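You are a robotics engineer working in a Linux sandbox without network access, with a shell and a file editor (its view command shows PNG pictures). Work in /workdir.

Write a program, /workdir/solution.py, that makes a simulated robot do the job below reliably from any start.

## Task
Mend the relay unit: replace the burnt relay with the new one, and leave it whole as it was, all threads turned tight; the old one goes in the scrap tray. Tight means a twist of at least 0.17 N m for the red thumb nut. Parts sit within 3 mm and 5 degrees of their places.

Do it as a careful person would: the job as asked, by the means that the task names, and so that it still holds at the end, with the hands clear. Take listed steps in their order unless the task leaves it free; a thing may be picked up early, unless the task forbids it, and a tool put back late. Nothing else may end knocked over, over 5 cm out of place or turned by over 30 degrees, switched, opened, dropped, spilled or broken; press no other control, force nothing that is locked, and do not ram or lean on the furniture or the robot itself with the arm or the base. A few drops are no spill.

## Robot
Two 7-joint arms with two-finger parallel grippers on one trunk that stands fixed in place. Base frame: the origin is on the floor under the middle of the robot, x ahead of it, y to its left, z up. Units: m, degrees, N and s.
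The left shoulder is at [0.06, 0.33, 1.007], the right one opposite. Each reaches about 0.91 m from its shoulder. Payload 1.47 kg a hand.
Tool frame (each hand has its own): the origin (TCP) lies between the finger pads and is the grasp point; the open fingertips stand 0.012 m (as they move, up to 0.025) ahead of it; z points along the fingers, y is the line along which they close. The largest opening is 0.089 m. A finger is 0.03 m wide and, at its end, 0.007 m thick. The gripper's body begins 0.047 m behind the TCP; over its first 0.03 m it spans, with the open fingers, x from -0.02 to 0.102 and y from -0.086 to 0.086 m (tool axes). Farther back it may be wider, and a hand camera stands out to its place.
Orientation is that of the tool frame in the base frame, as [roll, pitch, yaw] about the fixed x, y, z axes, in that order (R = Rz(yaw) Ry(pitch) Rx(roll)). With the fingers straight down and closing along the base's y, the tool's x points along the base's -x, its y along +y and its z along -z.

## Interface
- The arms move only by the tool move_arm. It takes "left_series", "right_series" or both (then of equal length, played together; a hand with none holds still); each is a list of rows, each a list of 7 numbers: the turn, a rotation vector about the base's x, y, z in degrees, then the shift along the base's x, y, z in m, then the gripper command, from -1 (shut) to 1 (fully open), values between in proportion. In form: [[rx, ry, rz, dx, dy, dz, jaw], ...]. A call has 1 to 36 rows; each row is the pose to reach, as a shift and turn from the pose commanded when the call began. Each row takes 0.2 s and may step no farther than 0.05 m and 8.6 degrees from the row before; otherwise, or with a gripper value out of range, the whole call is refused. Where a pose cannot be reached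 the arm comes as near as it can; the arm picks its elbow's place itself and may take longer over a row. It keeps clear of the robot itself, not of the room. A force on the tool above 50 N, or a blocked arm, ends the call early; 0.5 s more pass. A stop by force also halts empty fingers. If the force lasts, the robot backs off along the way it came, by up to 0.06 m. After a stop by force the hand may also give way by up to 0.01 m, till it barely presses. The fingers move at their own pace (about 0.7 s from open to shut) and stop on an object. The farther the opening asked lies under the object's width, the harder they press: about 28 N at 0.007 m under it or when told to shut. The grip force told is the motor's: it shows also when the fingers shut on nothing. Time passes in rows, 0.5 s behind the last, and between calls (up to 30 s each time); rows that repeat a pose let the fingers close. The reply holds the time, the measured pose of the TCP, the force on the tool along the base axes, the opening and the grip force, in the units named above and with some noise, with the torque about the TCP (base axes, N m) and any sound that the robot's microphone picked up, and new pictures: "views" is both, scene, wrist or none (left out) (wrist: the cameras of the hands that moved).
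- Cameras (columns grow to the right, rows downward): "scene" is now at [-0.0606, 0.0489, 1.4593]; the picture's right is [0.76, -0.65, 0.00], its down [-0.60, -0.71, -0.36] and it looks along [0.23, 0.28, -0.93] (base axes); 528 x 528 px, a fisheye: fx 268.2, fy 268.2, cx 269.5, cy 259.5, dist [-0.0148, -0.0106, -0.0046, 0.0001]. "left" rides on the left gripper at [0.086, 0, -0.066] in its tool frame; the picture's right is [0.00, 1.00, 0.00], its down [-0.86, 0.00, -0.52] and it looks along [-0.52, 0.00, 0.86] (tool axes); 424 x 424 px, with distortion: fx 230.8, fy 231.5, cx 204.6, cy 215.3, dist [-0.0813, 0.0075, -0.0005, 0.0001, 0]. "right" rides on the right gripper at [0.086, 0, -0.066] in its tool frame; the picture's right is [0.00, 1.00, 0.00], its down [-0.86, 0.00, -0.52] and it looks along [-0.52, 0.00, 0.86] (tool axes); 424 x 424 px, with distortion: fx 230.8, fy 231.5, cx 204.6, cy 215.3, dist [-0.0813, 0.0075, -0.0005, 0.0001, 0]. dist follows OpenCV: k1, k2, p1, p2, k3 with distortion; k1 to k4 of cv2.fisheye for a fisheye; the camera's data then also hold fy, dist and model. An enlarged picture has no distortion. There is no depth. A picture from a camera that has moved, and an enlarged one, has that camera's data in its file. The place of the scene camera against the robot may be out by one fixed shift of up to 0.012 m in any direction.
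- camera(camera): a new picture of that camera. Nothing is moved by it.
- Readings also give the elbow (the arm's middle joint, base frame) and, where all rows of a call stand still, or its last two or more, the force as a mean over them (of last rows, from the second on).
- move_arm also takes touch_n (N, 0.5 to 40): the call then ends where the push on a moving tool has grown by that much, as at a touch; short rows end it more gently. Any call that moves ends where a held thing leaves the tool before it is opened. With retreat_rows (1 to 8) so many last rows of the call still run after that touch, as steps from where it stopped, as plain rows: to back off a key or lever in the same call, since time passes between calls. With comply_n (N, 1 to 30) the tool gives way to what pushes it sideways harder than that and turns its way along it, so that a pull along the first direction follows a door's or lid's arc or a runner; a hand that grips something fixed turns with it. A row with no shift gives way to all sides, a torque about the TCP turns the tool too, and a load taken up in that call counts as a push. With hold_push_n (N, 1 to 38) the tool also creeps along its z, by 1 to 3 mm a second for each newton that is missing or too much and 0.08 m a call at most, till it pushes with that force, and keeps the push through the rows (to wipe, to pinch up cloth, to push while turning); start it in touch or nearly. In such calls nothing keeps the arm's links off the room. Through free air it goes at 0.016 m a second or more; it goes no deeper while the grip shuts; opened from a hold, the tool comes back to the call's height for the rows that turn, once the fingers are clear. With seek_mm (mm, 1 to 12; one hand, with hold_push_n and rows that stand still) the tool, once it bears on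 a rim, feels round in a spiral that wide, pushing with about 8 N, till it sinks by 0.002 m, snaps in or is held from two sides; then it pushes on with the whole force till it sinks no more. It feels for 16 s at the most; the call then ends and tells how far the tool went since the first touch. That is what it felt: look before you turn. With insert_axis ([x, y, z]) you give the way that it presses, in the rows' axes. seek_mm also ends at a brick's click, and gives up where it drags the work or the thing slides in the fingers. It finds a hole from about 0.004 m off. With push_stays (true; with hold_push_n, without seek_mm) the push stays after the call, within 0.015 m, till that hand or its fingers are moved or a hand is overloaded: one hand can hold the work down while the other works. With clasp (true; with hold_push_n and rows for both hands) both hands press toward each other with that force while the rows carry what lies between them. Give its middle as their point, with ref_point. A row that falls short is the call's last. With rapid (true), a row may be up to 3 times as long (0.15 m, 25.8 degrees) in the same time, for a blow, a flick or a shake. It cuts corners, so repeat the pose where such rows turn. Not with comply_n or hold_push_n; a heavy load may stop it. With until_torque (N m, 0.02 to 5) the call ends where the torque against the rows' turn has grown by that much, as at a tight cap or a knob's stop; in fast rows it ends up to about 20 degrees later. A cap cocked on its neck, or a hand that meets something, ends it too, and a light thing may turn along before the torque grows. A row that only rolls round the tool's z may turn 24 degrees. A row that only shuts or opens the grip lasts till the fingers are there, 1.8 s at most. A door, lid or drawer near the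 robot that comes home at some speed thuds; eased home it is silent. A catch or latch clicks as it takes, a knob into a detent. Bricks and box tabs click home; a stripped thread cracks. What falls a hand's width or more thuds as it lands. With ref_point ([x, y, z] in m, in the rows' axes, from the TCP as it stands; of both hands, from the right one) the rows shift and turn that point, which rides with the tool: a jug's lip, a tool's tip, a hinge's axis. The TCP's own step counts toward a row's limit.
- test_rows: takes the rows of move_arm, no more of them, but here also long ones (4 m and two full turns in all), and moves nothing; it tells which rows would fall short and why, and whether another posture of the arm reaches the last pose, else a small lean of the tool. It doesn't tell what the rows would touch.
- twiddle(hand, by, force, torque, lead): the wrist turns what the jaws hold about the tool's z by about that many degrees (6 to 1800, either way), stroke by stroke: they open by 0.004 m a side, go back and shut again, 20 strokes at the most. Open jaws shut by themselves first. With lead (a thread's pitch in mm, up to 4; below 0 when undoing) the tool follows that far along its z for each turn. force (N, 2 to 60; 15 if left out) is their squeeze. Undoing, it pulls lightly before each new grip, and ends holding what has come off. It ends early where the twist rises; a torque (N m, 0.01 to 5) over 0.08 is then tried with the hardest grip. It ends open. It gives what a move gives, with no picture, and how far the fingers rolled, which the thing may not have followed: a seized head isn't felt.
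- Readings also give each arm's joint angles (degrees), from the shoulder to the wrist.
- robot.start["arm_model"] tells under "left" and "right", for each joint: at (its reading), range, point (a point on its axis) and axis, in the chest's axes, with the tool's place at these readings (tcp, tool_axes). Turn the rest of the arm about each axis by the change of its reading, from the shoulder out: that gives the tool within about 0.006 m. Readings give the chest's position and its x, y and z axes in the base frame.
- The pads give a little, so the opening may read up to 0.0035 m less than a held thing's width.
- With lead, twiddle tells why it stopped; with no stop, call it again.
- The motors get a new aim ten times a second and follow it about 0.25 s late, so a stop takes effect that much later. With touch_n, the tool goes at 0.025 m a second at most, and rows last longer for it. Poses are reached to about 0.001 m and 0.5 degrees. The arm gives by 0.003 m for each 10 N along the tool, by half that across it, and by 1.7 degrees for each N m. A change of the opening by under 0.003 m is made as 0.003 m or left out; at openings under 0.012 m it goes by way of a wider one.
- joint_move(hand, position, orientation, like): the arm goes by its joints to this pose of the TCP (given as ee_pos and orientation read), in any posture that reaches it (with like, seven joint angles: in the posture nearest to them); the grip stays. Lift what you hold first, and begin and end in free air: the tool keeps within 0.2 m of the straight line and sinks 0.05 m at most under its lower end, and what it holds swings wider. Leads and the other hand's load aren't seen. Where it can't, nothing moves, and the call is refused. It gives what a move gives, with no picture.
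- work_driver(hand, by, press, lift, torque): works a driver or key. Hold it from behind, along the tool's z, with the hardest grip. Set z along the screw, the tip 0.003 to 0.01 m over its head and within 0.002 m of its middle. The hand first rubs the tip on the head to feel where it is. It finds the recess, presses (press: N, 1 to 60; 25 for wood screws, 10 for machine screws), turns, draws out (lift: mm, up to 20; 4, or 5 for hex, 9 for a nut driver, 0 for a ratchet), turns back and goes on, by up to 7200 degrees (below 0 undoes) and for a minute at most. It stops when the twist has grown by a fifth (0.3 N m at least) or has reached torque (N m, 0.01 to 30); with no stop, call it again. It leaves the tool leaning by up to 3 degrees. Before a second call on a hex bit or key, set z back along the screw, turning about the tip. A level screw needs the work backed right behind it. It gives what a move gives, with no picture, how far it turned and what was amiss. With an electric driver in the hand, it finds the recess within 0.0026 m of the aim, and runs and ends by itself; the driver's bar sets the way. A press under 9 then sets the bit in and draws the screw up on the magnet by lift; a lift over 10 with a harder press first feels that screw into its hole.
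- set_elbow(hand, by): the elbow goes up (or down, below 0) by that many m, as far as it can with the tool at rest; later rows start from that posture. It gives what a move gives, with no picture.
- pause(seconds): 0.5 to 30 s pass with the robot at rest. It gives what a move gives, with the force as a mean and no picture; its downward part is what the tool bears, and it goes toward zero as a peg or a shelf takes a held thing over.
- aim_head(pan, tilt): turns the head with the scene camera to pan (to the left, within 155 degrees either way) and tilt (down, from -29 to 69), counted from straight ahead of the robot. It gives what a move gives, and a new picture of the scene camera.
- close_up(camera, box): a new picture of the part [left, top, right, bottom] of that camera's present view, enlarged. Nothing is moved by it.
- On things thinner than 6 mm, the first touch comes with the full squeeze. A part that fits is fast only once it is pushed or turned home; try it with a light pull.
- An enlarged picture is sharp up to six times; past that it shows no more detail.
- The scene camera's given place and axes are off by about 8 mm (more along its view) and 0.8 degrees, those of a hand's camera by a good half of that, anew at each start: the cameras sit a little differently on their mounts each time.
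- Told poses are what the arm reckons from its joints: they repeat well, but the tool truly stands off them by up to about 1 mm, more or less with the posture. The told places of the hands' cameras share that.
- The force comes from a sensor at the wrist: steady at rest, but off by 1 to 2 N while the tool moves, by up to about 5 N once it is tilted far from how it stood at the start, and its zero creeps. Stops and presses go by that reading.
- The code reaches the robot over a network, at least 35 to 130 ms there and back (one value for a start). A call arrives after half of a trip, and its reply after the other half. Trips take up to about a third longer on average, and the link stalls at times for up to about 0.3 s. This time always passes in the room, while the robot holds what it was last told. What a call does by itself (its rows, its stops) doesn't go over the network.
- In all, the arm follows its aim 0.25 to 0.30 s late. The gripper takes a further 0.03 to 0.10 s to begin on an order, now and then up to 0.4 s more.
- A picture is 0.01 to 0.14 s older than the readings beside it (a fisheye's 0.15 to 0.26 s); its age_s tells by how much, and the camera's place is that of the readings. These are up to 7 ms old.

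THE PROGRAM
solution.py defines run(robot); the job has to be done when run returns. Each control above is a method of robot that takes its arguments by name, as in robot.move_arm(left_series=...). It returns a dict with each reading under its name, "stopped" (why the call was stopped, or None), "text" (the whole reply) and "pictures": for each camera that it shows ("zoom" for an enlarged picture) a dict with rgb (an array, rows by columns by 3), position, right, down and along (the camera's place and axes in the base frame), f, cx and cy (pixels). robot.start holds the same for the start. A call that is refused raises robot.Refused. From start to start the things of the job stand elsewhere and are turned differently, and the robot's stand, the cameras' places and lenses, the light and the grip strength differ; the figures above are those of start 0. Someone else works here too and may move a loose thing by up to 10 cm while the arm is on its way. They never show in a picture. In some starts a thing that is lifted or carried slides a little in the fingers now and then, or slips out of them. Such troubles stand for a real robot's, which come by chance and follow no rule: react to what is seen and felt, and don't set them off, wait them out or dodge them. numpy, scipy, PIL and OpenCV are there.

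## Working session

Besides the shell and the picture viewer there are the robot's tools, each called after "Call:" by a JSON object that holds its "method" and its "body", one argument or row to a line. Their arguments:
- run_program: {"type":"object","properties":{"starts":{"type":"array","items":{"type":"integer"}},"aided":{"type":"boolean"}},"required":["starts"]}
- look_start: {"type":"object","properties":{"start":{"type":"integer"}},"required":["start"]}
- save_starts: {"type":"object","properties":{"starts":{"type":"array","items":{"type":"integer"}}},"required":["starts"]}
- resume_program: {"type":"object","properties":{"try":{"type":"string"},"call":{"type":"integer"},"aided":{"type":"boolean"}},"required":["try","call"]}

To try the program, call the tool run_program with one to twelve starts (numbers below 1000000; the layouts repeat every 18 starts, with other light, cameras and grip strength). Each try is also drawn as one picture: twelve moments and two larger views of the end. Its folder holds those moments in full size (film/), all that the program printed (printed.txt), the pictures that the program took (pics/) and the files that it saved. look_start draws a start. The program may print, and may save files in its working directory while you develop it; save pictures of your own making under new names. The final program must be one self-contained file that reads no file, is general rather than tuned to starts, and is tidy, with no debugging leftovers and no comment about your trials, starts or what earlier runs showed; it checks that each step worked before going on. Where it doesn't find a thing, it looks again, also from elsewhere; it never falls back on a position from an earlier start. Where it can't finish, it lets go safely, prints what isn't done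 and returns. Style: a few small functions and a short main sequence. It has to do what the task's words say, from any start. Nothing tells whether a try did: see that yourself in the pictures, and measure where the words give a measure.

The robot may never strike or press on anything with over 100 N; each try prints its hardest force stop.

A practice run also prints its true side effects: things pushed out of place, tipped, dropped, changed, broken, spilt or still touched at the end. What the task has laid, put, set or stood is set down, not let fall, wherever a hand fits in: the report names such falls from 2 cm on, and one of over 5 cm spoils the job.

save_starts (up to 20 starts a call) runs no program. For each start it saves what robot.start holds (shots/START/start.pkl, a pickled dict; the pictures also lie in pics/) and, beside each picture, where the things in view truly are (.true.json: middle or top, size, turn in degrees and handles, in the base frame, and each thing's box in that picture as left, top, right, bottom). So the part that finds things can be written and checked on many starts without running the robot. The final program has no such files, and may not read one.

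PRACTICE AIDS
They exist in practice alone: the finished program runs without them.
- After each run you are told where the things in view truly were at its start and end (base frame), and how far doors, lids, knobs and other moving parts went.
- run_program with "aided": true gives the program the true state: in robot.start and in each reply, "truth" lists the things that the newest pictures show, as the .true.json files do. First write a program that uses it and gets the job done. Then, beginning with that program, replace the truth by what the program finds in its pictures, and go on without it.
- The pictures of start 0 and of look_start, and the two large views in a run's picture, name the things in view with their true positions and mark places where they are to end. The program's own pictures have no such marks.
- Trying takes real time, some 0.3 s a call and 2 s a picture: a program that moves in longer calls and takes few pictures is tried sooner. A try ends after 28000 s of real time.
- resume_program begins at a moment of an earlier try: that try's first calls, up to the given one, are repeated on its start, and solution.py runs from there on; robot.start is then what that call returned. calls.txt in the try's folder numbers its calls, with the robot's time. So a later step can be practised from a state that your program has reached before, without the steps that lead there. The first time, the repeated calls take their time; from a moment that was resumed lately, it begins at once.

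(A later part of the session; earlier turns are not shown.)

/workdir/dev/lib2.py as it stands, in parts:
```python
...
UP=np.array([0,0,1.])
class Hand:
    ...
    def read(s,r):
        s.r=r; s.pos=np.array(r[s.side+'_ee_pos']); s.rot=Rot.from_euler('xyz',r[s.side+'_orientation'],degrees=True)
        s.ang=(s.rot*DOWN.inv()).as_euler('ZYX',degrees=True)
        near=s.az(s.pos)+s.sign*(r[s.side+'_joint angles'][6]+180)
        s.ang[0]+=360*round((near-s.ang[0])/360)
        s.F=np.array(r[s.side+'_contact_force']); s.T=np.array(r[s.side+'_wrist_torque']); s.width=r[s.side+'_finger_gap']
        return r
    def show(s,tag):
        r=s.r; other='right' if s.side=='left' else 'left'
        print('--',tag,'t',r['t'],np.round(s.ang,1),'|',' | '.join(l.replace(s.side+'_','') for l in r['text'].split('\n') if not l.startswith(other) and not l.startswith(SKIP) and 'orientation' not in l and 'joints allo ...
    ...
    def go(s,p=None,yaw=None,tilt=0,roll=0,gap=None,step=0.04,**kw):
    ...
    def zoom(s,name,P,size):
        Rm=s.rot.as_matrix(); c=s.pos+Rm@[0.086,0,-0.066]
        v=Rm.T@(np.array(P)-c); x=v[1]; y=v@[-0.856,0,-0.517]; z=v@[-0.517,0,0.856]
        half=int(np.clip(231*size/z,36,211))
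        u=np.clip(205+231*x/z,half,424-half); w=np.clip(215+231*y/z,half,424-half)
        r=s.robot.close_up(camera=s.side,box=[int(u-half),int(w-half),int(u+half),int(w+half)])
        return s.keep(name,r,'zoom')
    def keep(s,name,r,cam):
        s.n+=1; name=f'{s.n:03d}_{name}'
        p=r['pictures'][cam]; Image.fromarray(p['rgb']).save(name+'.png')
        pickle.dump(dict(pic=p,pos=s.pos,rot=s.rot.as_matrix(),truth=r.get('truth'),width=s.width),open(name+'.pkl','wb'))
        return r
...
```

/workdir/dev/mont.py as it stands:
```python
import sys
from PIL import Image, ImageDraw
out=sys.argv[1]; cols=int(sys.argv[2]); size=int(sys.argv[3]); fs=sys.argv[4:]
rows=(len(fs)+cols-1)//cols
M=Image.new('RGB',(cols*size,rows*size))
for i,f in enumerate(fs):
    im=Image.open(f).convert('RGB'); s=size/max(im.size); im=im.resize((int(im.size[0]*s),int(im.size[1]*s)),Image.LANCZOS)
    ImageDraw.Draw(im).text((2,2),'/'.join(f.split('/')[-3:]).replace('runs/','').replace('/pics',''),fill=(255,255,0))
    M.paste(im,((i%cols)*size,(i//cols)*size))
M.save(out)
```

```bash
cd /workdir; cat > dev/pr.sh <<'EOF'
sed 's/stopped in row \([0-9]*\) (left hand): the force on the tool changed[^|]*/TOUCH\1 /g; s/stopped in row \([0-9]*\) (left hand): the torque grew[^|]*/TORQUE\1 /g; s/| joint angles[^|]*//; s/| elbow[^|]*//; s/| stops so far[^|]*//; s/contact_force/F/; s/wrist_torque/T/; s/orientation/o/; s/ee_pos/p/; s/finger_gap/gap/; s/grasp_force/g/; s/| mean force[^|]*//' $1/printed.txt | cut -c1-${2:-330}
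EOF
sh dev/pr.sh runs/006_start0 400 | tail -n +14 | awk '!/^-- do/ || (NR%3==0) || /TORQUE/'; echo; sh dev/pr.sh runs/006_start14 300 | tail -n +14 | awk '!/^-- do/ || (NR%6==0) || /TORQUE/'
```

```text
-- pull 2169 t 215.9 [134.6  -0.1   0.4] | p: [0.5994, 0.0827, 0.852] | F: [0.3, -0.3, -0.4] | T: [0.05, 0.05, -0.01] | gap: 0.024 | g: 27.7 
-- set t 222.9 [90.1 -0.1  0.1] | p: [0.5101, 0.1498, 0.7689] | F: [0.0, -0.2, -0.1] | T: [0.04, 0.0, 0.0] | gap: 0.024 | g: 27.8 | TOUCH8 
-- set t 238.6 [90.  -0.4 -0.1] | p: [0.4997, -0.0208, 0.8033] | F: [0.3, -0.3, 0.4] | T: [0.03, 0.04, -0.01] | gap: 0.0 | g: 0.0 | TOUCH2 
-- pulled t 249.3 [89.9  0.  -0. ] | p: [0.6004, 0.1508, 0.8304] | F: [0.1, 0.2, -0.5] | T: [-0.04, 0.02, -0.01] | gap: 0.0281 | g: 27.9 | heard: pop 
     truth scrap tray [0.502, 0.334, 0.751] -55.0 0
     truth relay [0.438, 0.051, 0.758] 115.0 0
     truth relay [0.6, 0.192, 0.782] -90.0 0
     truth relay [0.6, 0.15, 0.796] -90.0 0
     truth relay [0.6, 0.108, 0.782] -90.0 0
-- touch t 289.1 [89.9 -0.2  0.1] | p: [0.6002, 0.1503, 0.815] | F: [0.8, 0.1, -0.8] | T: [0.01, 0.01, 0.0] | gap: 0.0281 | g: 27.8 | TOUCH8 
-- seek t 292.6 [89.7 -0.1  0.8] | p: [0.6005, 0.1504, 0.8063] | F: [-0.8, 0.0, 0.4] | T: [0.01, -0.13, 0.02] | gap: 0.0281 | g: 27.8 | the left tool went since the first touch: [0.0003, 0.0001, -0.0067] | heard: snap | stopped in row 5 (left hand): it sank and bears again, or is held from two sides; the commanded pose is now the measured one
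     truth relay [0.6, 0.192, 0.782] -90.0 0
     truth relay [0.6, 0.15, 0.782] -90.0 0
     truth relay [0.6, 0.108, 0.782] -90.0 0
-- top t 299.4 [90.1  0.   0.1] | p: [0.6006, 0.1918, 0.8243] | F: [-0.1, 0.0, 0.0] | T: [0.0, 0.0, 0.0] | gap: 0.0 | g: 22.8 | TOUCH10 
-- top t 304.0 [89.8 -0.1 -0.1] | p: [0.6, 0.1497, 0.824] | F: [0.5, -0.1, 0.0] | T: [0.0, 0.05, 0.0] | gap: 0.0 | g: 22.8 | TOUCH11 
-- press t 307.7 [90.3 -0.1  0.4] | p: [0.6001, 0.1499, 0.824] | F: [-1.1, 0.6, 1.8] | T: [0.05, 0.05, 0.02] | gap: 0.0 | g: 22.8 | TOUCH15 
-- top t 312.2 [89.8 -0.2 -0.1] | p: [0.6001, 0.1499, 0.8242] | F: [-0.1, 0.1, -0.2] | T: [0.0, 0.03, -0.01] | gap: 0.0 | g: 23.0 | TOUCH12 
-- press t 316.1 [90.4 -0.   0.1] | p: [0.6003, 0.1499, 0.8241] | F: [-0.4, 0.3, 0.8] | T: [0.01, 0.06, 0.0] | gap: 0.0 | g: 22.3 | TOUCH15 
     truth relay [0.6, 0.192, 0.782] -90.0 0
     truth relay [0.6, 0.15, 0.782] -90.0 0
     truth relay [0.6, 0.108, 0.782] -90.0 0
     truth clear relay cover [0.568, -0.043, 0.764] -96.0 0
-- cover mid t 336.2 [90.  -0.2  0.2] | p: [0.6005, 0.1499, 0.8249] | F: [0.3, 0.4, -1.5] | T: [-0.07, 0.05, 0.0] | gap: 0.0521 | g: 28.0 
-- cover down t 341.0 [90.   0.1 -0.3] | p: [0.6004, 0.1504, 0.8083] | F: [0.2, 0.1, 0.2] | T: [0.05, 0.09, 0.02] | gap: 0.0521 | g: 27.7 | TOUCH21 
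     truth clear relay cover [0.6, 0.149, 0.784] -90.0 0
     truth red thumb nut [0.51, 0.21, 0.747] -51.0 0
-- on stud t 358.4 [135.    0.   -0.2] | p: [0.6004, 0.2173, 0.8403] | F: [-0.1, -0.6, -0.5] | T: [0.01, 0.01, 0.02] | gap: 0.024 | g: 28.2 | TOUCH13 
     truth red thumb nut [0.6, 0.217, 0.819] -7.0 0
     truth red thumb nut [0.51, 0.15, 0.747] -125.0 0
-- first t 361.0 [ 3.1 -0.2 -0.3] | p: [0.5999, 0.2175, 0.8399] | F: [-1.5, 0.5, 2.6] | T: [-0.03, 0.08, 0.02] | gap: 0.024 | g: 27.4 
-- do 396 t 373.4 [ 2.7 -0.1  0.1] | p: [0.6002, 0.2172, 0.8349] | F: [-0.5, 0.4, 2.2] | T: [0.02, 0.05, 0.02] | gap: 0.0243 | g: 28.1 
     truth red thumb nut [0.6, 0.217, 0.818] -176.0 0
     truth red thumb nut [0.51, 0.15, 0.747] -125.0 0
-- do 925 t 401.3 [ 2.8 -0.1  0.1] | p: [0.6004, 0.2173, 0.8323] | F: [0.0, 0.0, -0.2] | T: [0.02, 0.02, -0.03] | gap: 0.0235 | g: 28.1 
-- do 1081 t 415.1 [111.5  -0.1  -0.1] | p: [0.6002, 0.2174, 0.8318] | F: [0.9, 0.2, -0.6] | T: [0.0, 0.06, 0.0] | gap: 0.0248 | g: 27.6 | TORQUE3 
-- more t 415.8 [110.   -0.1  -0.1] | p: [0.6002, 0.2174, 0.8318] | F: [0.5, 0.4, -0.4] | T: [-0.02, 0.04, 0.02] | gap: 0.0248 | g: 28.2 
-- more t 416.6 [108.8  -0.1  -0.1] | p: [0.6002, 0.2174, 0.8318] | F: [0.2, 0.3, -0.3] | T: [-0.02, 0.0, 0.02] | gap: 0.0248 | g: 28.0 
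-- more t 417.4 [107.4  -0.1  -0.1] | p: [0.6002, 0.2174, 0.8318] | F: [0.2, 0.3, -0.6] | T: [-0.01, 0.01, 0.02] | gap: 0.0248 | g: 28.2 
-- more t 418.2 [105.7  -0.1  -0.1] | p: [0.6002, 0.2174, 0.8318] | F: [0.1, 0.0, -0.3] | T: [0.0, 0.0, 0.02] | gap: 0.0248 | g: 28.1 
-- more t 419.0 [104.2  -0.1  -0.1] | p: [0.6002, 0.2174, 0.8318] | F: [0.1, -0.1, -0.3] | T: [-0.01, 0.04, 0.02] | gap: 0.0248 | g: 27.6 
-- more t 419.7 [102.6  -0.1  -0.1] | p: [0.6002, 0.2174, 0.8318] | F: [-0.2, 0.0, -0.6] | T: [-0.02, -0.02, 0.03] | gap: 0.0248 | g: 27.9 
-- more t 420.5 [101.4  -0.1  -0.1] | p: [0.6002, 0.2174, 0.8318] | F: [0.3, -0.2, -0.5] | T: [0.01, 0.03, 0.03] | gap: 0.0248 | g: 27.9 
-- more t 421.3 [99.7 -0.1 -0.1] | p: [0.6002, 0.2174, 0.8318] | F: [0.1, 0.0, -0.3] | T: [-0.01, 0.0, 0.03] | gap: 0.0248 | g: 28.0 
-- twiddle t 430.3 [-0.3 -0.1  0.1] | p: [0.5999, 0.2175, 0.8314] | F: [0.4, 0.0, -0.4] | T: [0.0, 0.06, -0.01] | gap: 0.0373 | g: 0.1 | fingers rolled: 60.0 | strokes: 1
     truth red thumb nut [0.6, 0.217, 0.816] -81.0 0
     truth red thumb nut [0.51, 0.15, 0.747] -125.0 0
     truth red thumb nut [0.51, 0.15, 0.747] -125.0 0
-- on stud t 449.0 [135.    0.   -0.2] | p: [0.6, 0.0833, 0.8399] | F: [0.4, 0.4, -0.5] | T: [-0.04, 0.06, 0.0] | gap: 0.024 | g: 28.0 | TOUCH14 
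     truth red thumb nut [0.6, 0.217, 0.816] -81.0 0
     truth red thumb nut [0.6, 0.083, 0.819] -80.0 0
-- first t 451.7 [-9.8 -0.3 -0.4] | p: [0.6004, 0.0832, 0.8396] | F: [-1.0, 1.0, 3.2] | T: [0.02, 0.1, 0.01] | gap: 0.024 | g: 27.6 
-- do 579 t 469.9 [-9.8 -0.2  0.1] | p: [0.6001, 0.0832, 0.8343] | F: [-0.2, -0.1, -0.2] | T: [0.08, -0.02, -0.03] | gap: 0.024 | g: 27.8 
     truth red thumb nut [0.6, 0.217, 0.816] -81.0 0
     truth red thumb nut [0.6, 0.083, 0.817] 60.0 0
-- do 724 t 477.5 [-9.7  0.3  0.2] | p: [0.6001, 0.0832, 0.8344] | F: [0.0, 0.3, -0.4] | T: [0.22, 0.01, -0.01] | gap: 0.024 | g: 28.4 
-- do 1158 t 500.4 [-9.8  0.2  0.2] | p: [0.6003, 0.083, 0.8331] | F: [0.1, 0.3, -0.1] | T: [0.04, 0.02, -0.03] | gap: 0.024 | g: 28.0 
-- do 1592 t 523.5 [-9.5 -0.2  0.2] | p: [0.6003, 0.0832, 0.832] | F: [1.8, -1.3, -0.4] | T: [0.13, 0.09, -0.02] | gap: 0.024 | g: 28.2 
-- do 1962 t 553.9 [55.5 -0.1 -0. ] | p: [0.6, 0.0829, 0.8318] | F: [0.0, -0.1, 0.0] | T: [0.03, -0.01, -0.12] | gap: 0.024 | g: 27.3 | TORQUE15 
-- twiddle t 562.1 [0.1 0.  0.1] | p: [0.5997, 0.083, 0.8318] | F: [0.1, -0.1, -0.1] | T: [0.02, 0.01, -0.01] | gap: 0.0373 | g: 0.2 | fingers rolled: 60.0 | strokes: 1
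     truth red thumb nut [0.6, 0.217, 0.816] -81.0 0
     truth red thumb nut [0.6, 0.083, 0.814] 64.0 0

-- pull 2169 t 228.5 [134.2   0.   -0. ] | p: [0.6, 0.0836, 0.8525] | F: [-0.3, 0.2, 0.1] | T: [-0.02, -0.05, 0.0] | gap: 0.0239 | g: 27.6 
-- set t 235.8 [90.3  0.3  0. ] | p: [0.51, 0.1496, 0.7691] | F: [-0.2, 0.0, 0.0] | T: [0.02, -0.05, 0.0] | gap: 0.0239 | g: 28.0 | TOUCH9 
-- set t 254.2 [90.  -0.1 -0.1] | p: [0.5002, -0.0202, 0.7881] | F: [-0.4, 0.1, 0.4] | T: [-0.05, -0.08, 0.0] | gap: 0.052 | g: 27.6 | TOUCH11 
-- pulled t 268.7 [90.   0.3  0. ] | p: [0.5998, 0.1495, 0.8299] | F: [0.1, 0.3, -0.3] | T: [-0.05, 0.01, -0.01] | gap: 0.0281 | g: 27.6 | heard: pop
     truth scrap tray [0.509, 0.352, 0.751] -91.0 0
     truth relay [0.438, 0.053, 0.758] 115.0 0
     truth relay [0.6, 0.192, 0.782] -90.0 0
     truth relay [0.6, 0.149, 0.797] -90.0 0
     truth relay [0.6, 0.108, 0.782] -90.0 0
-- touch t 308.2 [90.2 -0.1 -0. ] | p: [0.6003, 0.1498, 0.8132] | F: [-0.1, -0.2, 0.4] | T: [-0.01, -0.07, 0.0] | gap: 0.0281 | g: 28.3 | TOUCH10 
-- seek t 311.6 [89.8 -0.1  0.2] | p: [0.6003, 0.1499, 0.8051] | F: [-1.2, -0.2, 0.5] | T: [-0.05, -0.11, -0.01] | gap: 0.0281 | g: 27.6 | the left tool went since the first touch: [0.0001, 0.0, -0.0067] | heard: snap | stopped in row 5 (left hand): it sank and bears again, or is held from two sides
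     truth relay [0.6, 0.192, 0.782] -90.0 0
     truth relay [0.6, 0.15, 0.782] -90.0 0
     truth relay [0.6, 0.108, 0.782] -90.0 0
-- top t 318.8 [90.2 -0.2 -0.3] | p: [0.6003, 0.1924, 0.8246] | F: [-0.4, -0.3, 0.1] | T: [0.06, -0.09, 0.0] | gap: 0.0 | g: 21.7 | TOUCH9 
-- top t 323.4 [90.2 -0.1  0.1] | p: [0.6012, 0.1503, 0.8244] | F: [-0.1, 0.6, 0.3] | T: [-0.08, -0.05, -0.01] | gap: 0.0 | g: 22.0 | TOUCH11 
-- press t 327.3 [90.   0.  -0.5] | p: [0.6013, 0.1504, 0.8244] | F: [-0.7, 0.7, 0.5] | T: [-0.04, -0.07, 0.0] | gap: 0.0 | g: 21.8 | TOUCH15 
-- top t 331.7 [90.  -0.1 -0.1] | p: [0.5999, 0.1502, 0.8244] | F: [-0.2, 0.3, 0.6] | T: [-0.03, -0.02, -0.01] | gap: 0.0 | g: 21.7 | TOUCH11 
-- press t 335.4 [90.  -0.1 -0.1] | p: [0.5999, 0.1504, 0.8244] | F: [-0.7, 0.4, 1.1] | T: [0.05, 0.01, 0.01] | gap: 0.0 | g: 21.9 | TOUCH15 
     truth relay [0.6, 0.192, 0.782] -90.0 0
     truth relay [0.6, 0.15, 0.782] -90.0 0
     truth relay [0.6, 0.108, 0.782] -90.0 0
     truth clear relay cover [0.5, -0.021, 0.764] -90.0 0
-- cover mid t 357.2 [90.  -0.3  0.4] | p: [0.5999, 0.1512, 0.8248] | F: [-0.5, -0.2, 0.2] | T: [0.03, -0.08, 0.0] | gap: 0.0 | g: 14.7 
-- cover down t 358.7 [89.9 -0.3  0.4] | p: [0.5999, 0.1511, 0.8243] | F: [-0.7, 0.0, 0.4] | T: [0.03, -0.08, 0.01] | gap: 0.0 | g: 15.0 | TOUCH4 
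     truth clear relay cover [0.493, -0.02, 0.764] -84.0 0
     truth red thumb nut [0.51, 0.21, 0.747] -52.0 0
-- on stud t 377.6 [134.6   0.    0.1] | p: [0.6001, 0.2171, 0.8378] | F: [-0.3, 0.4, 0.2] | T: [-0.02, -0.1, 0.01] | gap: 0.0237 | g: 27.0 | TOUCH16 
     truth red thumb nut [0.6, 0.217, 0.819] -9.0 0
     truth red thumb nut [0.51, 0.15, 0.747] -123.0 0
-- first t 380.2 [ 3.4  0.  -0. ] | p: [0.6004, 0.2169, 0.8375] | F: [-2.1, 0.1, 3.1] | T: [0.04, 0.01, 0.02] | gap: 0.0237 | g: 27.9 
     truth red thumb nut [0.6, 0.217, 0.818] -177.0 0
     truth red thumb nut [0.51, 0.15, 0.747] -123.0 0
-- do 1320 t 442.4 [ 2.8 -0.1 -0.3] | p: [0.6006, 0.2171, 0.828] | F: [2.5, -0.2, 0.5] | T: [-0.02, -0.06, 0.02] | gap: 0.0237 | g: 27.9 
-- do 2112 t 505.3 [ 3.   0.1 -0.1] | p: [0.6005, 0.2171, 0.8262] | F: [-0.6, -0.2, 0.6] | T: [0.01, -0.09, 0.0] | gap: 0.0237 | g: 27.8 
-- do 2142 t 513.1 [104.9  -0.2  -0.1] | p: [0.6002, 0.2175, 0.8259] | F: [-0.6, 0.6, 0.3] | T: [0.0, -0.1, -0.13] | gap: 0.0244 | g: 28.2 | TORQUE9 
-- more t 513.9 [103.7  -0.2  -0.1] | p: [0.6002, 0.2175, 0.8259] | F: [-0.2, 0.7, 0.6] | T: [-0.05, -0.05, 0.13] | gap: 0.0244 | g: 27.6 
-- more t 514.8 [102.5  -0.2  -0.1] | p: [0.6002, 0.2175, 0.8259] | F: [-0.4, 0.8, 0.3] | T: [-0.07, -0.09, 0.14] | gap: 0.0244 | g: 27.8 
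-- more t 515.6 [100.9  -0.2  -0.1] | p: [0.6002, 0.2175, 0.8259] | F: [0.0, 0.2, 0.4] | T: [-0.01, -0.02, 0.16] | gap: 0.0244 | g: 27.7 
-- more t 516.4 [99.1 -0.2 -0.1] | p: [0.6002, 0.2175, 0.8259] | F: [0.1, -0.6, 0.5] | T: [0.06, 0.0, 0.17] | gap: 0.0244 | g: 28.4 
-- more t 517.2 [97.9 -0.2 -0.1] | p: [0.6002, 0.2175, 0.8259] | F: [0.0, -0.4, 0.3] | T: [-0.01, 0.0, 0.18] | gap: 0.0244 | g: 27.4 
-- more t 518.0 [96.4 -0.2 -0.1] | p: [0.6003, 0.2175, 0.8259] | F: [-0.3, -0.1, 0.1] | T: [-0.04, -0.07, 0.2] | gap: 0.0244 | g: 27.6 
-- more t 518.8 [95.  -0.2 -0.1] | p: [0.6003, 0.2175, 0.8259] | F: [-0.4, 0.2, 0.1] | T: [-0.06, -0.09, 0.2] | gap: 0.0244 | g: 27.6 
-- more t 519.6 [93.6 -0.2 -0.1] | p: [0.6003, 0.2175, 0.8259] | F: [-0.5, 0.4, 0.3] | T: [-0.05, -0.1, 0.22] | gap: 0.0244 | g: 28.0 
-- twiddle t 534.2 [53.   0.   0.1] | p: [0.6006, 0.2172, 0.8259] | F: [-0.3, 0.3, 0.4] | T: [-0.04, -0.06, 0.0] | gap: 0.0363 | g: 0.1 | fingers rolled: 1.0 | strokes: 2 | stopped: the twist at the wrist rose to the torque asked for
     truth red thumb nut [0.6, 0.217, 0.814] -10.0 0
     truth red thumb nut [0.51, 0.15, 0.747] -123.0 0
     truth red thumb nut [0.51, 0.15, 0.747] -123.0 0
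-- on stud t 550.7 [134.8  -0.1  -0.1] | p: [0.6003, 0.0826, 0.8401] | F: [-0.8, 0.5, 0.7] | T: [0.0, -0.19, 0.02] | gap: 0.0239 | g: 27.9 | TOUCH13 
     truth red thumb nut [0.6, 0.217, 0.814] -10.0 0
     truth red thumb nut [0.6, 0.083, 0.819] -79.0 0
-- first t 553.5 [-9.7 -0.2 -0.2] | p: [0.5998, 0.083, 0.8397] | F: [-2.2, 1.8, 3.8] | T: [-0.02, -0.05, 0.02] | gap: 0.0239 | g: 28.0 
-- do 289 t 560.0 [-9.5 -0.2 -0. ] | p: [0.5995, 0.083, 0.8377] | F: [-0.7, 0.8, 0.9] | T: [0.01, -0.1, -0.02] | gap: 0.0237 | g: 27.6 
     truth red thumb nut [0.6, 0.217, 0.814] -10.0 0
     truth red thumb nut [0.6, 0.083, 0.817] 61.0 0
-- do 868 t 588.2 [-9.9  0.2  0.3] | p: [0.5999, 0.0829, 0.835] | F: [-1.1, 0.0, 0.3] | T: [0.06, -0.11, 0.02] | gap: 0.0239 | g: 28.0 
-- do 1737 t 634.6 [-9.5 -0.2  0.1] | p: [0.5997, 0.083, 0.8333] | F: [-0.1, 0.5, 0.4] | T: [-0.06, -0.07, 0.02] | gap: 0.0239 | g: 27.8 
-- do 2160 t 668.8 [1.1 0.1 0.1] | p: [0.6004, 0.0829, 0.8324] | F: [0.3, 1.2, 0.4] | T: [-0.07, -0.03, -0.24] | gap: 0.0237 | g: 27.2 | TORQUE24 
-- twiddle t 683.7 [49.2  0.  -0.1] | p: [0.6002, 0.0833, 0.8329] | F: [-0.3, -0.1, 0.2] | T: [0.01, -0.06, -0.01] | gap: 0.0368 | g: 0.2 | fingers rolled: 1.0 | strokes: 2 | stopped: the twist at the wrist rose to the torque asked for
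     truth red thumb nut [0.6, 0.217, 0.814] -10.0 0
     truth red thumb nut [0.6, 0.083, 0.814] -78.0 0
```

```bash
cd /workdir; ls runs/006_start0/*.png | xargs -n1 basename | tr '\n' ' '; echo; sed -n '100,125p' runs/006_start0/calls.txt | tr '\n' ';'; python3 dev/mont.py dev/m.png 5 340 runs/006_start0/*cover*.png runs/006_start2/*cover*.png runs/006_start14/*cover*.png runs/006_start15/*held*.png
```

```text
001_scene.png 002_scenez.png 003_survey.png 004_cal.png 005_cal.png 006_cal.png 007_cal.png 008_cal.png 009_cal.png 010_lying.png 011_lying.png 012_held.png 013_held.png 014_standing.png 015_nut.png 016_off.png 017_nutheld.png 018_nut.png 019_off.png 020_nutheld.png 021_covergrip.png 022_coverheld.png 023_cover.png 024_open.png 025_socket.png 026_tray.png 027_tray.png 028_standing.png 029_standing.png 030_grip.png 031_newheld.png 032_newheld.png 033_in.png 034_mended.png 035_cover.png 036_covergrip.png 037_coverheld.png 038_coverdown.png 039_covered.png 040_parked.png 041_parked.png 042_nutgrip.png 043_nutheld.png 044_nuton.png 045_nuton.png 046_done.png 047_parked.png 048_parked.png 049_nutgrip.png 050_nutheld.png 051_nuton.png 052_nuton.png 053_done.png film.png 
100 227.4 s move_arm;101 228.2 s move_arm;102 229.0 s move_arm;103 230.7 s move_arm;104 230.8 s close_up;105 234.2 s move_arm;106 236.2 s move_arm;107 236.3 s close_up;108 237.6 s move_arm;109 238.6 s move_arm;110 240.0 s move_arm;111 241.1 s move_arm;112 241.2 s close_up;113 242.9 s move_arm;114 243.0 s close_up;115 244.1 s move_arm;116 245.0 s move_arm;117 245.8 s move_arm;118 246.9 s move_arm;119 249.3 s move_arm;120 250.1 s move_arm;121 250.2 s close_up;122 252.7 s move_arm;123 252.7 s close_up;124 253.6 s move_arm;125 254.6 s move_arm;
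```

View /workdir/dev/m.png

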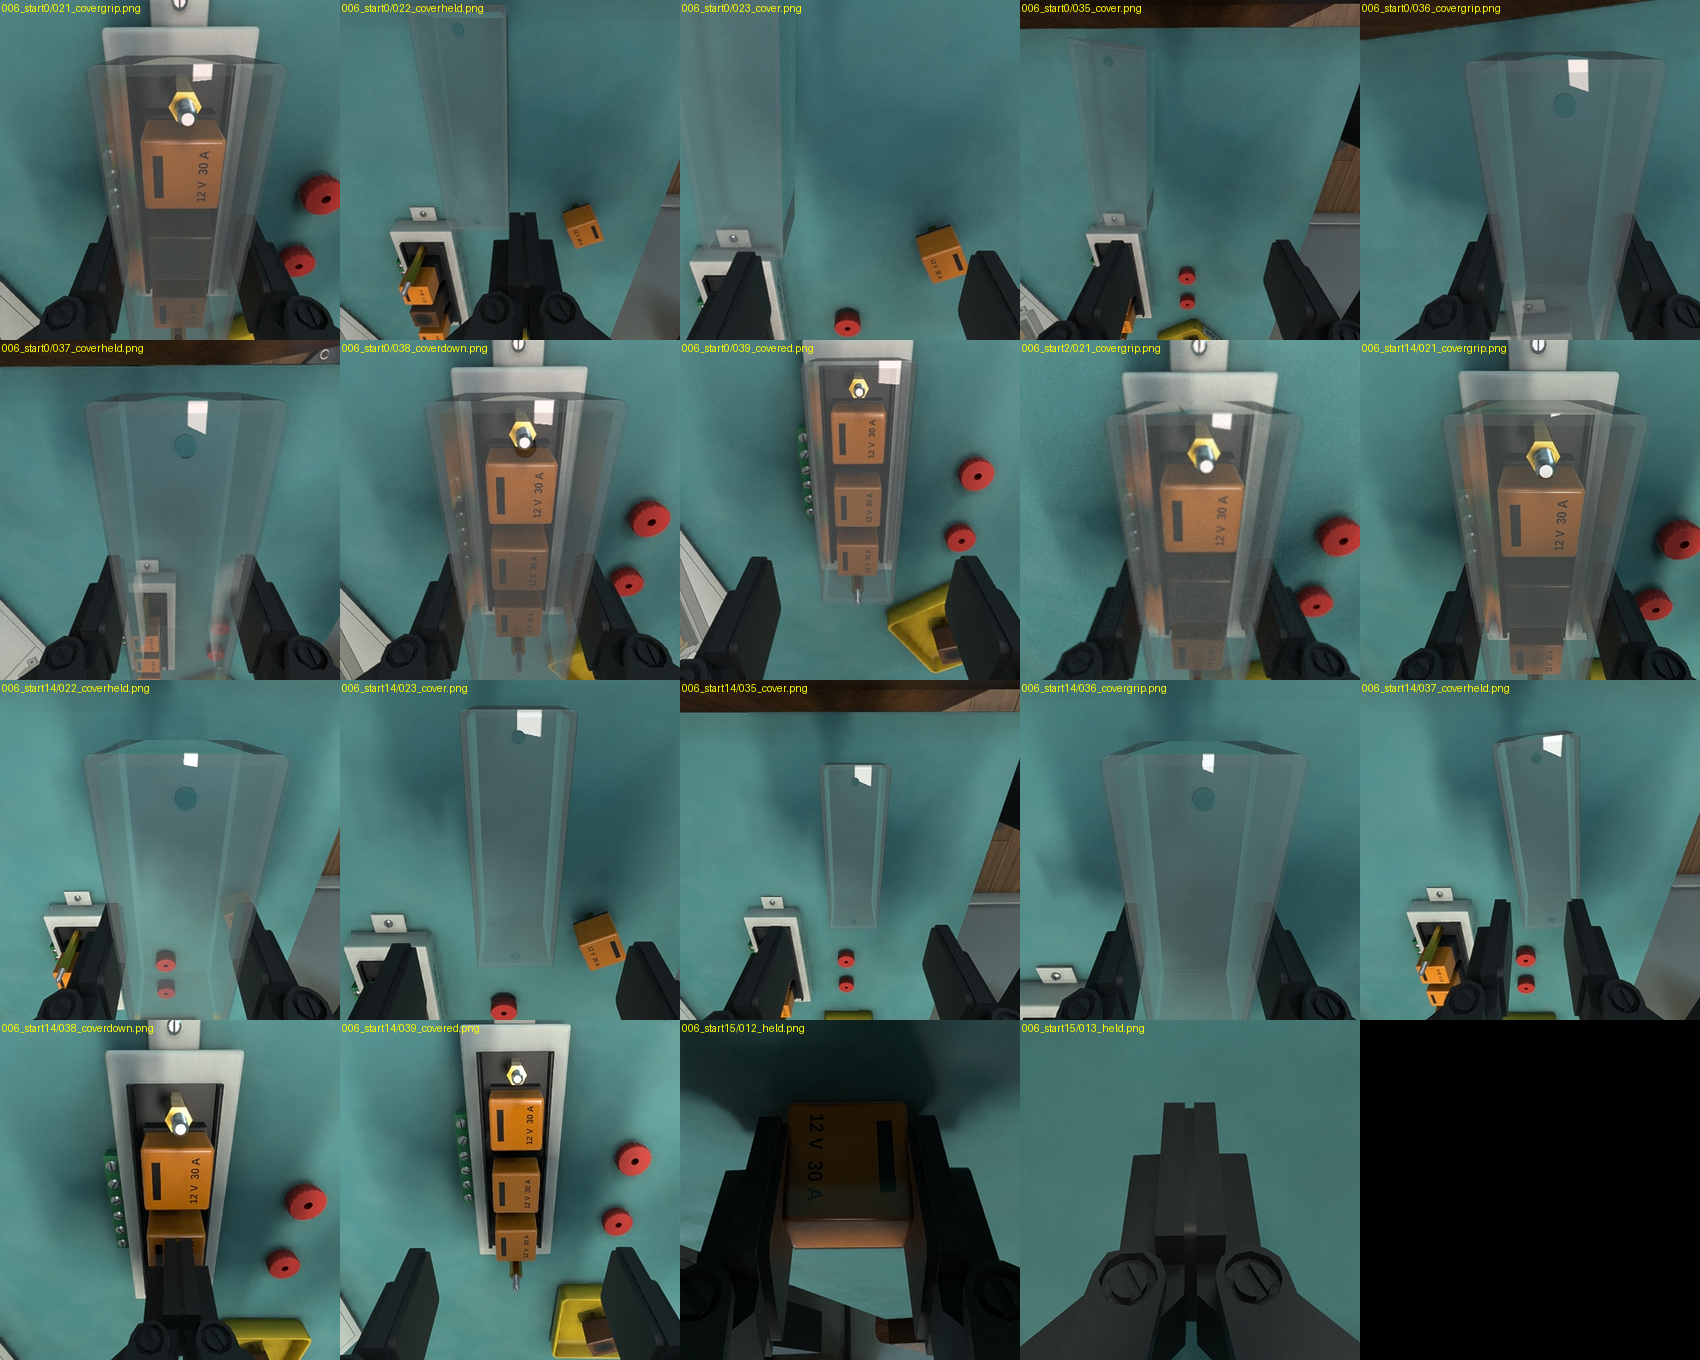

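```bash
cd /workdir; cat > dev/exp5.py <<'EOF'
np.set_printoptions(suppress=True)
def run(robot):
    L=Hand(robot,'left'); R=Hand(robot,'right')
    T=robot.start['truth']
    U=np.array([t for t in T if t['name']=='clear relay cover'][0]['centre'])*[1,1,0]
    tray=np.array([t for t in T if t['name']=='switcher scrap'][0]['top'])
    new=[t for t in T if t['name']=='relay' and t['tilt']>45][0]
    R.go([0.35,-0.33,1.08]); R.show('right')
    L.read(robot.joint_move(hand='left',position=[0.44,0.2,1.08],orientation=[180,0,-90],like=[19,-15,0,115,0,78,-71])); L.show('home')
    L.go([0.47,0.18,1.09],0); L.show('look'); L.keep('first',robot.close_up(camera='left',box=[0,0,424,424]),'zoom')
    L.go(U+[-0.12,0.05,1.09],0); L.keep('survey',robot.close_up(camera='left',box=[0,0,424,424]),'zoom')
    nuts=[U+[0,0.067,0.821],U+[0,-0.067,0.821]]
    for yaw,z in [(0,0.88),(65,0.88),(130,0.88)]:
        L.go(U+z*UP,yaw); L.show('cal')
        for n in nuts: L.zoom('cal',n,0.03)
        if yaw==0: L.zoom('unit',U+0.8*UP,0.09)
    L.go(U+0.86*UP,90,gap=0); L.go(U+0.84*UP); L.go(U+0.82*UP,step=0.001,touch_n=2); L.show('touch'); L.go(U+0.9*UP,gap=0.089)
    P=np.array(new['centre'])
    V=P*[1,1,0]+[-0.03,0,0.9]
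    d=V-L.sh; d[2]=0; V=V-d/np.linalg.norm(d)*max(0,np.linalg.norm(d)-0.66)
    L.go(V,20); L.show('relay'); L.zoom('lying',P,0.05)
    L.go(V,80); L.zoom('lying',P,0.05)
    L.go(tray*[1,1,0]+[-0.03,0,0.91],20); L.zoom('tray',tray,0.1)
EOF
cat dev/lib2.py dev/exp5.py > solution.py
```

```text
(no output)
```

Call:
{"method": "run_program", "body": {
  "starts": [1,3,4,5,6,7,8,9,10,11,13,17],
  "aided": true
}}

```text
start 1: the program ran to its end; ended at 34 s after 26 calls; force stops 0; side effects: none; picture: runs/007_start1/film.png
truly, at the start (base frame, m): clear relay cover middle [0.6, 0.15, 0.783], turned -90.0 degrees; relay middle [0.6, 0.192, 0.782], turned -90.0 degrees; relay middle [0.634, -0.051, 0.754], turned -36.0 degrees; relay middle [0.6, 0.108, 0.782], turned -90.0 degrees; red thumb nut middle [0.6, 0.217, 0.814], turned -90.0 degrees; red thumb nut middle [0.6, 0.083, 0.814], turned -90.0 degrees; burnt relay middle [0.6, 0.15, 0.782], turned -90.0 degrees; switcher scrap top [0.65, 0.395, 0.744], turned -93.0 degrees; scrap tray middle [0.65, 0.395, 0.751], turned -93.0 degrees
truly, at the end (base frame, m): clear relay cover middle [0.6, 0.15, 0.783], turned -90.0 degrees; relay middle [0.6, 0.192, 0.782], turned -90.0 degrees; relay middle [0.634, -0.051, 0.754], turned -36.0 degrees; relay middle [0.6, 0.108, 0.782], turned -90.0 degrees; red thumb nut middle [0.6, 0.217, 0.814], turned -90.0 degrees; red thumb nut middle [0.6, 0.083, 0.814], turned -90.0 degrees; burnt relay middle [0.6, 0.15, 0.782], turned -90.0 degrees; switcher scrap top [0.65, 0.395, 0.744], turned -93.0 degrees; scrap tray middle [0.65, 0.395, 0.751], turned -93.0 degrees; relay unit leaflet middle [0.86, 0.245, 0.873], turned -102.0 degrees
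-- right t 2.1 [0.  0.  0.1] | ee_pos: [0.3492, -0.3302, 1.0797] | contact_force: [-0.2, 0.2, 0.1] | wrist_torque: [-0.04, -0.03, -0.01] | finger_gap: 0.0888 | grasp_force: 0.0 | joint angles: [26.9, -39.6, -18.2, 130.5, -11.4, 87.6, -166.8] | elbow: [-0.0652, -0.4119, 1.265]
-- home t 7.3 [90.2  0.  -0.1] | ee_pos: [0.4397, 0.1998, 1.0802] | contact_force: [-0.1, 0.4, 0.1] | wrist_torque: [-0.05, -0.02, 0.0] | finger_gap: 0.0888 | grasp_force: 0.0 | joint angles: [18.1, -15.0, 0.8, 114.0, 0.1, 81.0, -71.0] | elbow: [0.0361, 0.337, 1.3041]
-- look t 10.3 [-0.1  0.1  0. ] | ee_pos: [0.4708, 0.1799, 1.0896] | contact_force: [0.0, 0.0, -0.5] | wrist_torque: [0.0, -0.02, 0.0] | finger_gap: 0.0888 | grasp_force: 0.1 | joint angles: [26.0, -7.8, -5.5, 105.3, -0.7, 82.7, -159.3] | elbow: [0.0733, 0.3292, 1.304]
-- cal t 13.5 [ 0.  -0.1  0.1] | ee_pos: [0.5995, 0.1497, 0.8797] | contact_force: [0.1, -0.3, -0.6] | wrist_torque: [0.04, 0.0, 0.01] | finger_gap: 0.0888 | grasp_force: 0.1 | joint angles: [23.0, 23.7, -5.2, 100.5, 2.4, 55.8, -163.1] | elbow: [0.214, 0.2698, 1.2539]
-- cal t 16.4 [65.1 -0.1 -0.1] | ee_pos: [0.5996, 0.1494, 0.8808] | contact_force: [0.1, 0.2, -0.4] | wrist_torque: [-0.06, 0.02, -0.01] | finger_gap: 0.0888 | grasp_force: 0.0 | joint angles: [32.2, 24.4, -15.8, 100.3, 7.7, 56.3, -101.4] | elbow: [0.2089, 0.2529, 1.2531]
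-- cal t 19.1 [129.9   0.1   0.1] | ee_pos: [0.6002, 0.1507, 0.8793] | contact_force: [-0.2, 0.7, -0.5] | wrist_torque: [-0.11, -0.03, 0.0] | finger_gap: 0.0888 | grasp_force: 0.1 | joint angles: [41.5, 26.2, -27.0, 100.0, 13.9, 57.1, -40.9] | elbow: [0.204, 0.2339, 1.2489]
-- touch t 24.8 [90.  -0.1  0.1] | ee_pos: [0.6003, 0.1502, 0.8315] | contact_force: [0.3, -0.3, -0.1] | wrist_torque: [0.04, 0.02, 0.02] | finger_gap: 0.0 | grasp_force: 21.9 | joint angles: [35.8, 29.3, -19.9, 102.5, 12.4, 50.5, -79.7] | elbow: [0.222, 0.2351, 1.2378] | stopped in row 11 (left hand): the force on the tool changed by as much as was asked; the commanded pose now lies on the row's line, as far along as the tool got
-- relay t 28.8 [20.1 -0.1  0.1] | ee_pos: [0.6, -0.0485, 0.9004] | contact_force: [-0.3, 0.4, -0.1] | wrist_torque: [-0.07, -0.06, 0.0] | finger_gap: 0.0888 | grasp_force: 0.1 | joint angles: [37.6, 42.0, -4.1, 67.8, 2.8, 70.3, -126.3] | elbow: [0.248, 0.189, 1.1899]

start 3: the program ran to its end; ended at 35 s after 26 calls; force stops 0; side effects: none; picture: runs/007_start3/film.png
truly, at the start (base frame, m): clear relay cover middle [0.6, 0.15, 0.783], turned -90.0 degrees; relay middle [0.6, 0.192, 0.782], turned -90.0 degrees; relay middle [0.472, 0.165, 0.754], turned 90.0 degrees; relay middle [0.6, 0.108, 0.782], turned -90.0 degrees; red thumb nut middle [0.6, 0.217, 0.814], turned -90.0 degrees; red thumb nut middle [0.6, 0.083, 0.814], turned -90.0 degrees; burnt relay middle [0.6, 0.15, 0.782], turned -90.0 degrees; switcher scrap top [0.541, 0.373, 0.744], turned -72.0 degrees; scrap tray middle [0.541, 0.373, 0.751], turned -72.0 degrees; relay unit leaflet middle [0.816, 0.139, 0.873], turned -80.0 degrees; wing nut middle [0.702, -0.27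, 0.784], turned -90.0 degrees
truly, at the end (base frame, m): clear relay cover middle [0.6, 0.15, 0.783], turned -90.0 degrees; relay middle [0.6, 0.192, 0.782], turned -90.0 degrees; relay middle [0.472, 0.165, 0.754], turned 90.0 degrees; relay middle [0.6, 0.108, 0.782], turned -90.0 degrees; red thumb nut middle [0.6, 0.217, 0.814], turned -90.0 degrees; red thumb nut middle [0.6, 0.083, 0.814], turned -90.0 degrees; burnt relay middle [0.6, 0.15, 0.782], turned -90.0 degrees; switcher scrap top [0.541, 0.373, 0.744], turned -72.0 degrees; scrap tray middle [0.541, 0.373, 0.751], turned -72.0 degrees; relay unit leaflet middle [0.816, 0.139, 0.873], turned -80.0 degrees
-- right t 3.2 [ 0.  0. -0.] | ee_pos: [0.3505, -0.3292, 1.0802] | contact_force: [-0.1, 0.0, -0.1] | wrist_torque: [-0.01, 0.0, 0.0] | finger_gap: 0.0888 | grasp_force: 0.1 | joint angles: [21.7, -38.3, -14.7, 130.4, -9.1, 87.0, -169.4] | elbow: [-0.0671, -0.3951, 1.268]
-- home t 8.3 [89.7 -0.1  0. ] | ee_pos: [0.4401, 0.2005, 1.0799] | contact_force: [-0.2, 0.0, -0.2] | wrist_torque: [0.0, -0.02, 0.0] | finger_gap: 0.0888 | grasp_force: 0.0 | joint angles: [18.2, -14.9, 0.6, 114.0, 0.1, 81.0, -71.5] | elbow: [0.0363, 0.3369, 1.3039]
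-- look t 11.3 [ 0.1  0.1 -0. ] | ee_pos: [0.4702, 0.1794, 1.0902] | contact_force: [0.0, 0.0, 0.0] | wrist_torque: [-0.01, -0.01, -0.01] | finger_gap: 0.0888 | grasp_force: 0.0 | joint angles: [26.1, -8.0, -5.4, 105.3, -0.8, 82.7, -159.1] | elbow: [0.072, 0.3301, 1.3039]
-- cal t 14.5 [0.3 0.2 0.1] | ee_pos: [0.6002, 0.1504, 0.8794] | contact_force: [-0.2, 0.0, -0.2] | wrist_torque: [0.0, -0.02, 0.0] | finger_gap: 0.0888 | grasp_force: 0.1 | joint angles: [22.9, 24.0, -5.2, 100.0, 2.5, 56.3, -163.0] | elbow: [0.216, 0.2689, 1.2529]
-- cal t 17.4 [64.7 -0.3  0. ] | ee_pos: [0.6, 0.1495, 0.8805] | contact_force: [-0.1, 0.0, -0.1] | wrist_torque: [0.0, -0.01, 0.0] | finger_gap: 0.0888 | grasp_force: 0.0 | joint angles: [32.4, 24.5, -16.0, 100.3, 7.5, 56.3, -101.7] | elbow: [0.2089, 0.253, 1.2529]
-- cal t 20.1 [130.1  -0.1  -0. ] | ee_pos: [0.6001, 0.15, 0.8806] | contact_force: [-0.1, 0.0, -0.1] | wrist_torque: [0.0, -0.01, -0.01] | finger_gap: 0.0888 | grasp_force: 0.0 | joint angles: [41.4, 26.1, -26.8, 99.9, 13.5, 57.3, -40.3] | elbow: [0.2038, 0.235, 1.2488]
-- touch t 25.9 [89.9  0.2 -0. ] | ee_pos: [0.5998, 0.1502, 0.8312] | contact_force: [0.1, 0.0, 0.4] | wrist_torque: [0.01, -0.01, 0.0] | finger_gap: 0.0 | grasp_force: 22.0 | joint angles: [35.6, 29.1, -19.7, 102.7, 12.5, 50.2, -80.0] | elbow: [0.2211, 0.236, 1.2391] | stopped in row 11 (left hand): the force on the tool changed by as much as was asked; the commanded pose now lies on the row's line, as far along as the tool got
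-- relay t 29.9 [19.9  0.2  0.2] | ee_pos: [0.4419, 0.1644, 0.9] | contact_force: [0.0, 0.0, 0.1] | wrist_torque: [0.0, 0.0, 0.0] | finger_gap: 0.0888 | grasp_force: 0.0 | joint angles: [36.3, -5.1, -12.6, 134.2, -1.5, 51.1, -135.5] | elbow: [0.0871, 0.3249, 1.3031]

start 4: the program ran to its end; ended at 36 s after 26 calls; force stops 0; side effects: none; picture: runs/007_start4/film.png
truly, at the start (base frame, m): clear relay cover middle [0.65, 0.1, 0.783], turned -90.0 degrees; relay middle [0.65, 0.142, 0.782], turned -90.0 degrees; relay middle [0.719, -0.038, 0.754], turned 109.0 degrees; relay middle [0.65, 0.058, 0.782], turned -90.0 degrees; red thumb nut middle [0.65, 0.167, 0.814], turned -90.0 degrees; red thumb nut middle [0.65, 0.033, 0.814], turned -90.0 degrees; burnt relay middle [0.65, 0.1, 0.782], turned -90.0 degrees; switcher scrap top [0.677, 0.296, 0.744], turned -123.0 degrees; scrap tray middle [0.677, 0.296, 0.751], turned -123.0 degrees; steel parts dish middle [0.77, -0.32, 0.781], turned -90.0 degrees; nut middle [0.788, -0.3, 0.778], turned -80.0 degrees
truly, at the end (base frame, m): clear relay cover middle [0.65, 0.1, 0.783], turned -90.0 degrees; relay middle [0.65, 0.142, 0.782], turned -90.0 degrees; relay middle [0.719, -0.038, 0.754], turned 109.0 degrees; relay middle [0.65, 0.058, 0.782], turned -90.0 degrees; red thumb nut middle [0.65, 0.167, 0.814], turned -90.0 degrees; red thumb nut middle [0.65, 0.033, 0.814], turned -90.0 degrees; burnt relay middle [0.65, 0.1, 0.782], turned -90.0 degrees; switcher scrap top [0.677, 0.296, 0.744], turned -123.0 degrees; scrap tray middle [0.677, 0.296, 0.751], turned -123.0 degrees; relay unit leaflet middle [0.934, 0.129, 0.873], turned -91.0 degrees
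-- right t 2.5 [-0.1  0.   0. ] | ee_pos: [0.3503, -0.3295, 1.0803] | contact_force: [0.1, 0.1, -0.1] | wrist_torque: [-0.01, 0.02, 0.0] | finger_gap: 0.0888 | grasp_force: 0.1 | joint angles: [20.0, -38.0, -13.6, 130.4, -8.3, 86.9, -170.2] | elbow: [-0.0682, -0.3899, 1.2689]
-- home t 7.9 [90.2 -0.3  0. ] | ee_pos: [0.44, 0.2001, 1.0797] | contact_force: [-0.2, -0.4, 0.1] | wrist_torque: [0.06, -0.03, 0.0] | finger_gap: 0.0888 | grasp_force: 0.0 | joint angles: [16.3, -14.9, 2.3, 113.9, 0.3, 81.1, -71.3] | elbow: [0.0359, 0.3349, 1.3041]
-- look t 10.9 [-0.3  0.2  0. ] | ee_pos: [0.4697, 0.1802, 1.09] | contact_force: [-0.4, -0.1, -0.1] | wrist_torque: [0.02, -0.05, 0.0] | finger_gap: 0.0888 | grasp_force: 0.0 | joint angles: [24.4, -8.0, -4.0, 105.4, -0.5, 82.8, -159.8] | elbow: [0.0721, 0.329, 1.304]
-- cal t 14.9 [ 0.3  0.  -0.1] | ee_pos: [0.6494, 0.1001, 0.8802] | contact_force: [-0.2, 0.0, -0.2] | wrist_torque: [0.0, -0.03, 0.0] | finger_gap: 0.0888 | grasp_force: 0.2 | joint angles: [24.6, 36.4, -4.6, 80.5, 3.1, 63.2, -160.1] | elbow: [0.258, 0.244, 1.212]
-- cal t 18.5 [65.2 -0.1  0.1] | ee_pos: [0.6505, 0.0998, 0.8798] | contact_force: [-0.1, -0.5, -0.1] | wrist_torque: [0.08, 0.0, 0.0] | finger_gap: 0.0888 | grasp_force: 0.0 | joint angles: [33.0, 37.8, -16.2, 79.7, 10.8, 64.2, -99.6] | elbow: [0.2521, 0.2229, 1.208]
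-- cal t 21.2 [129.7   0.    0.2] | ee_pos: [0.6499, 0.1012, 0.8803] | contact_force: [-0.7, -0.2, 0.0] | wrist_torque: [0.03, -0.11, 0.01] | finger_gap: 0.0888 | grasp_force: 0.1 | joint angles: [40.9, 39.6, -27.9, 79.8, 19.3, 65.4, -39.8] | elbow: [0.2437, 0.2032, 1.2031]
-- touch t 26.9 [90.   0.   0.2] | ee_pos: [0.6506, 0.0994, 0.8313] | contact_force: [-0.1, -0.3, 0.5] | wrist_torque: [0.05, -0.04, 0.0] | finger_gap: 0.0 | grasp_force: 21.6 | joint angles: [36.3, 41.8, -20.4, 82.4, 15.8, 58.8, -77.6] | elbow: [0.258, 0.207, 1.193] | stopped in row 12 (left hand): the force on the tool changed by as much as was asked; the commanded pose now lies on the row's line, as far along as the tool got
-- relay t 30.9 [19.9 -0.1 -0. ] | ee_pos: [0.63, -0.0036, 0.9005] | contact_force: [-0.3, 0.0, -0.4] | wrist_torque: [0.01, -0.03, -0.01] | finger_gap: 0.0884 | grasp_force: 0.1 | joint angles: [34.6, 42.3, -6.8, 67.5, 4.7, 70.4, -132.1] | elbow: [0.2569, 0.201, 1.1891]

start 5: the program ran to its end; ended at 33 s after 26 calls; force stops 0; side effects: none; picture: runs/007_start5/film.png
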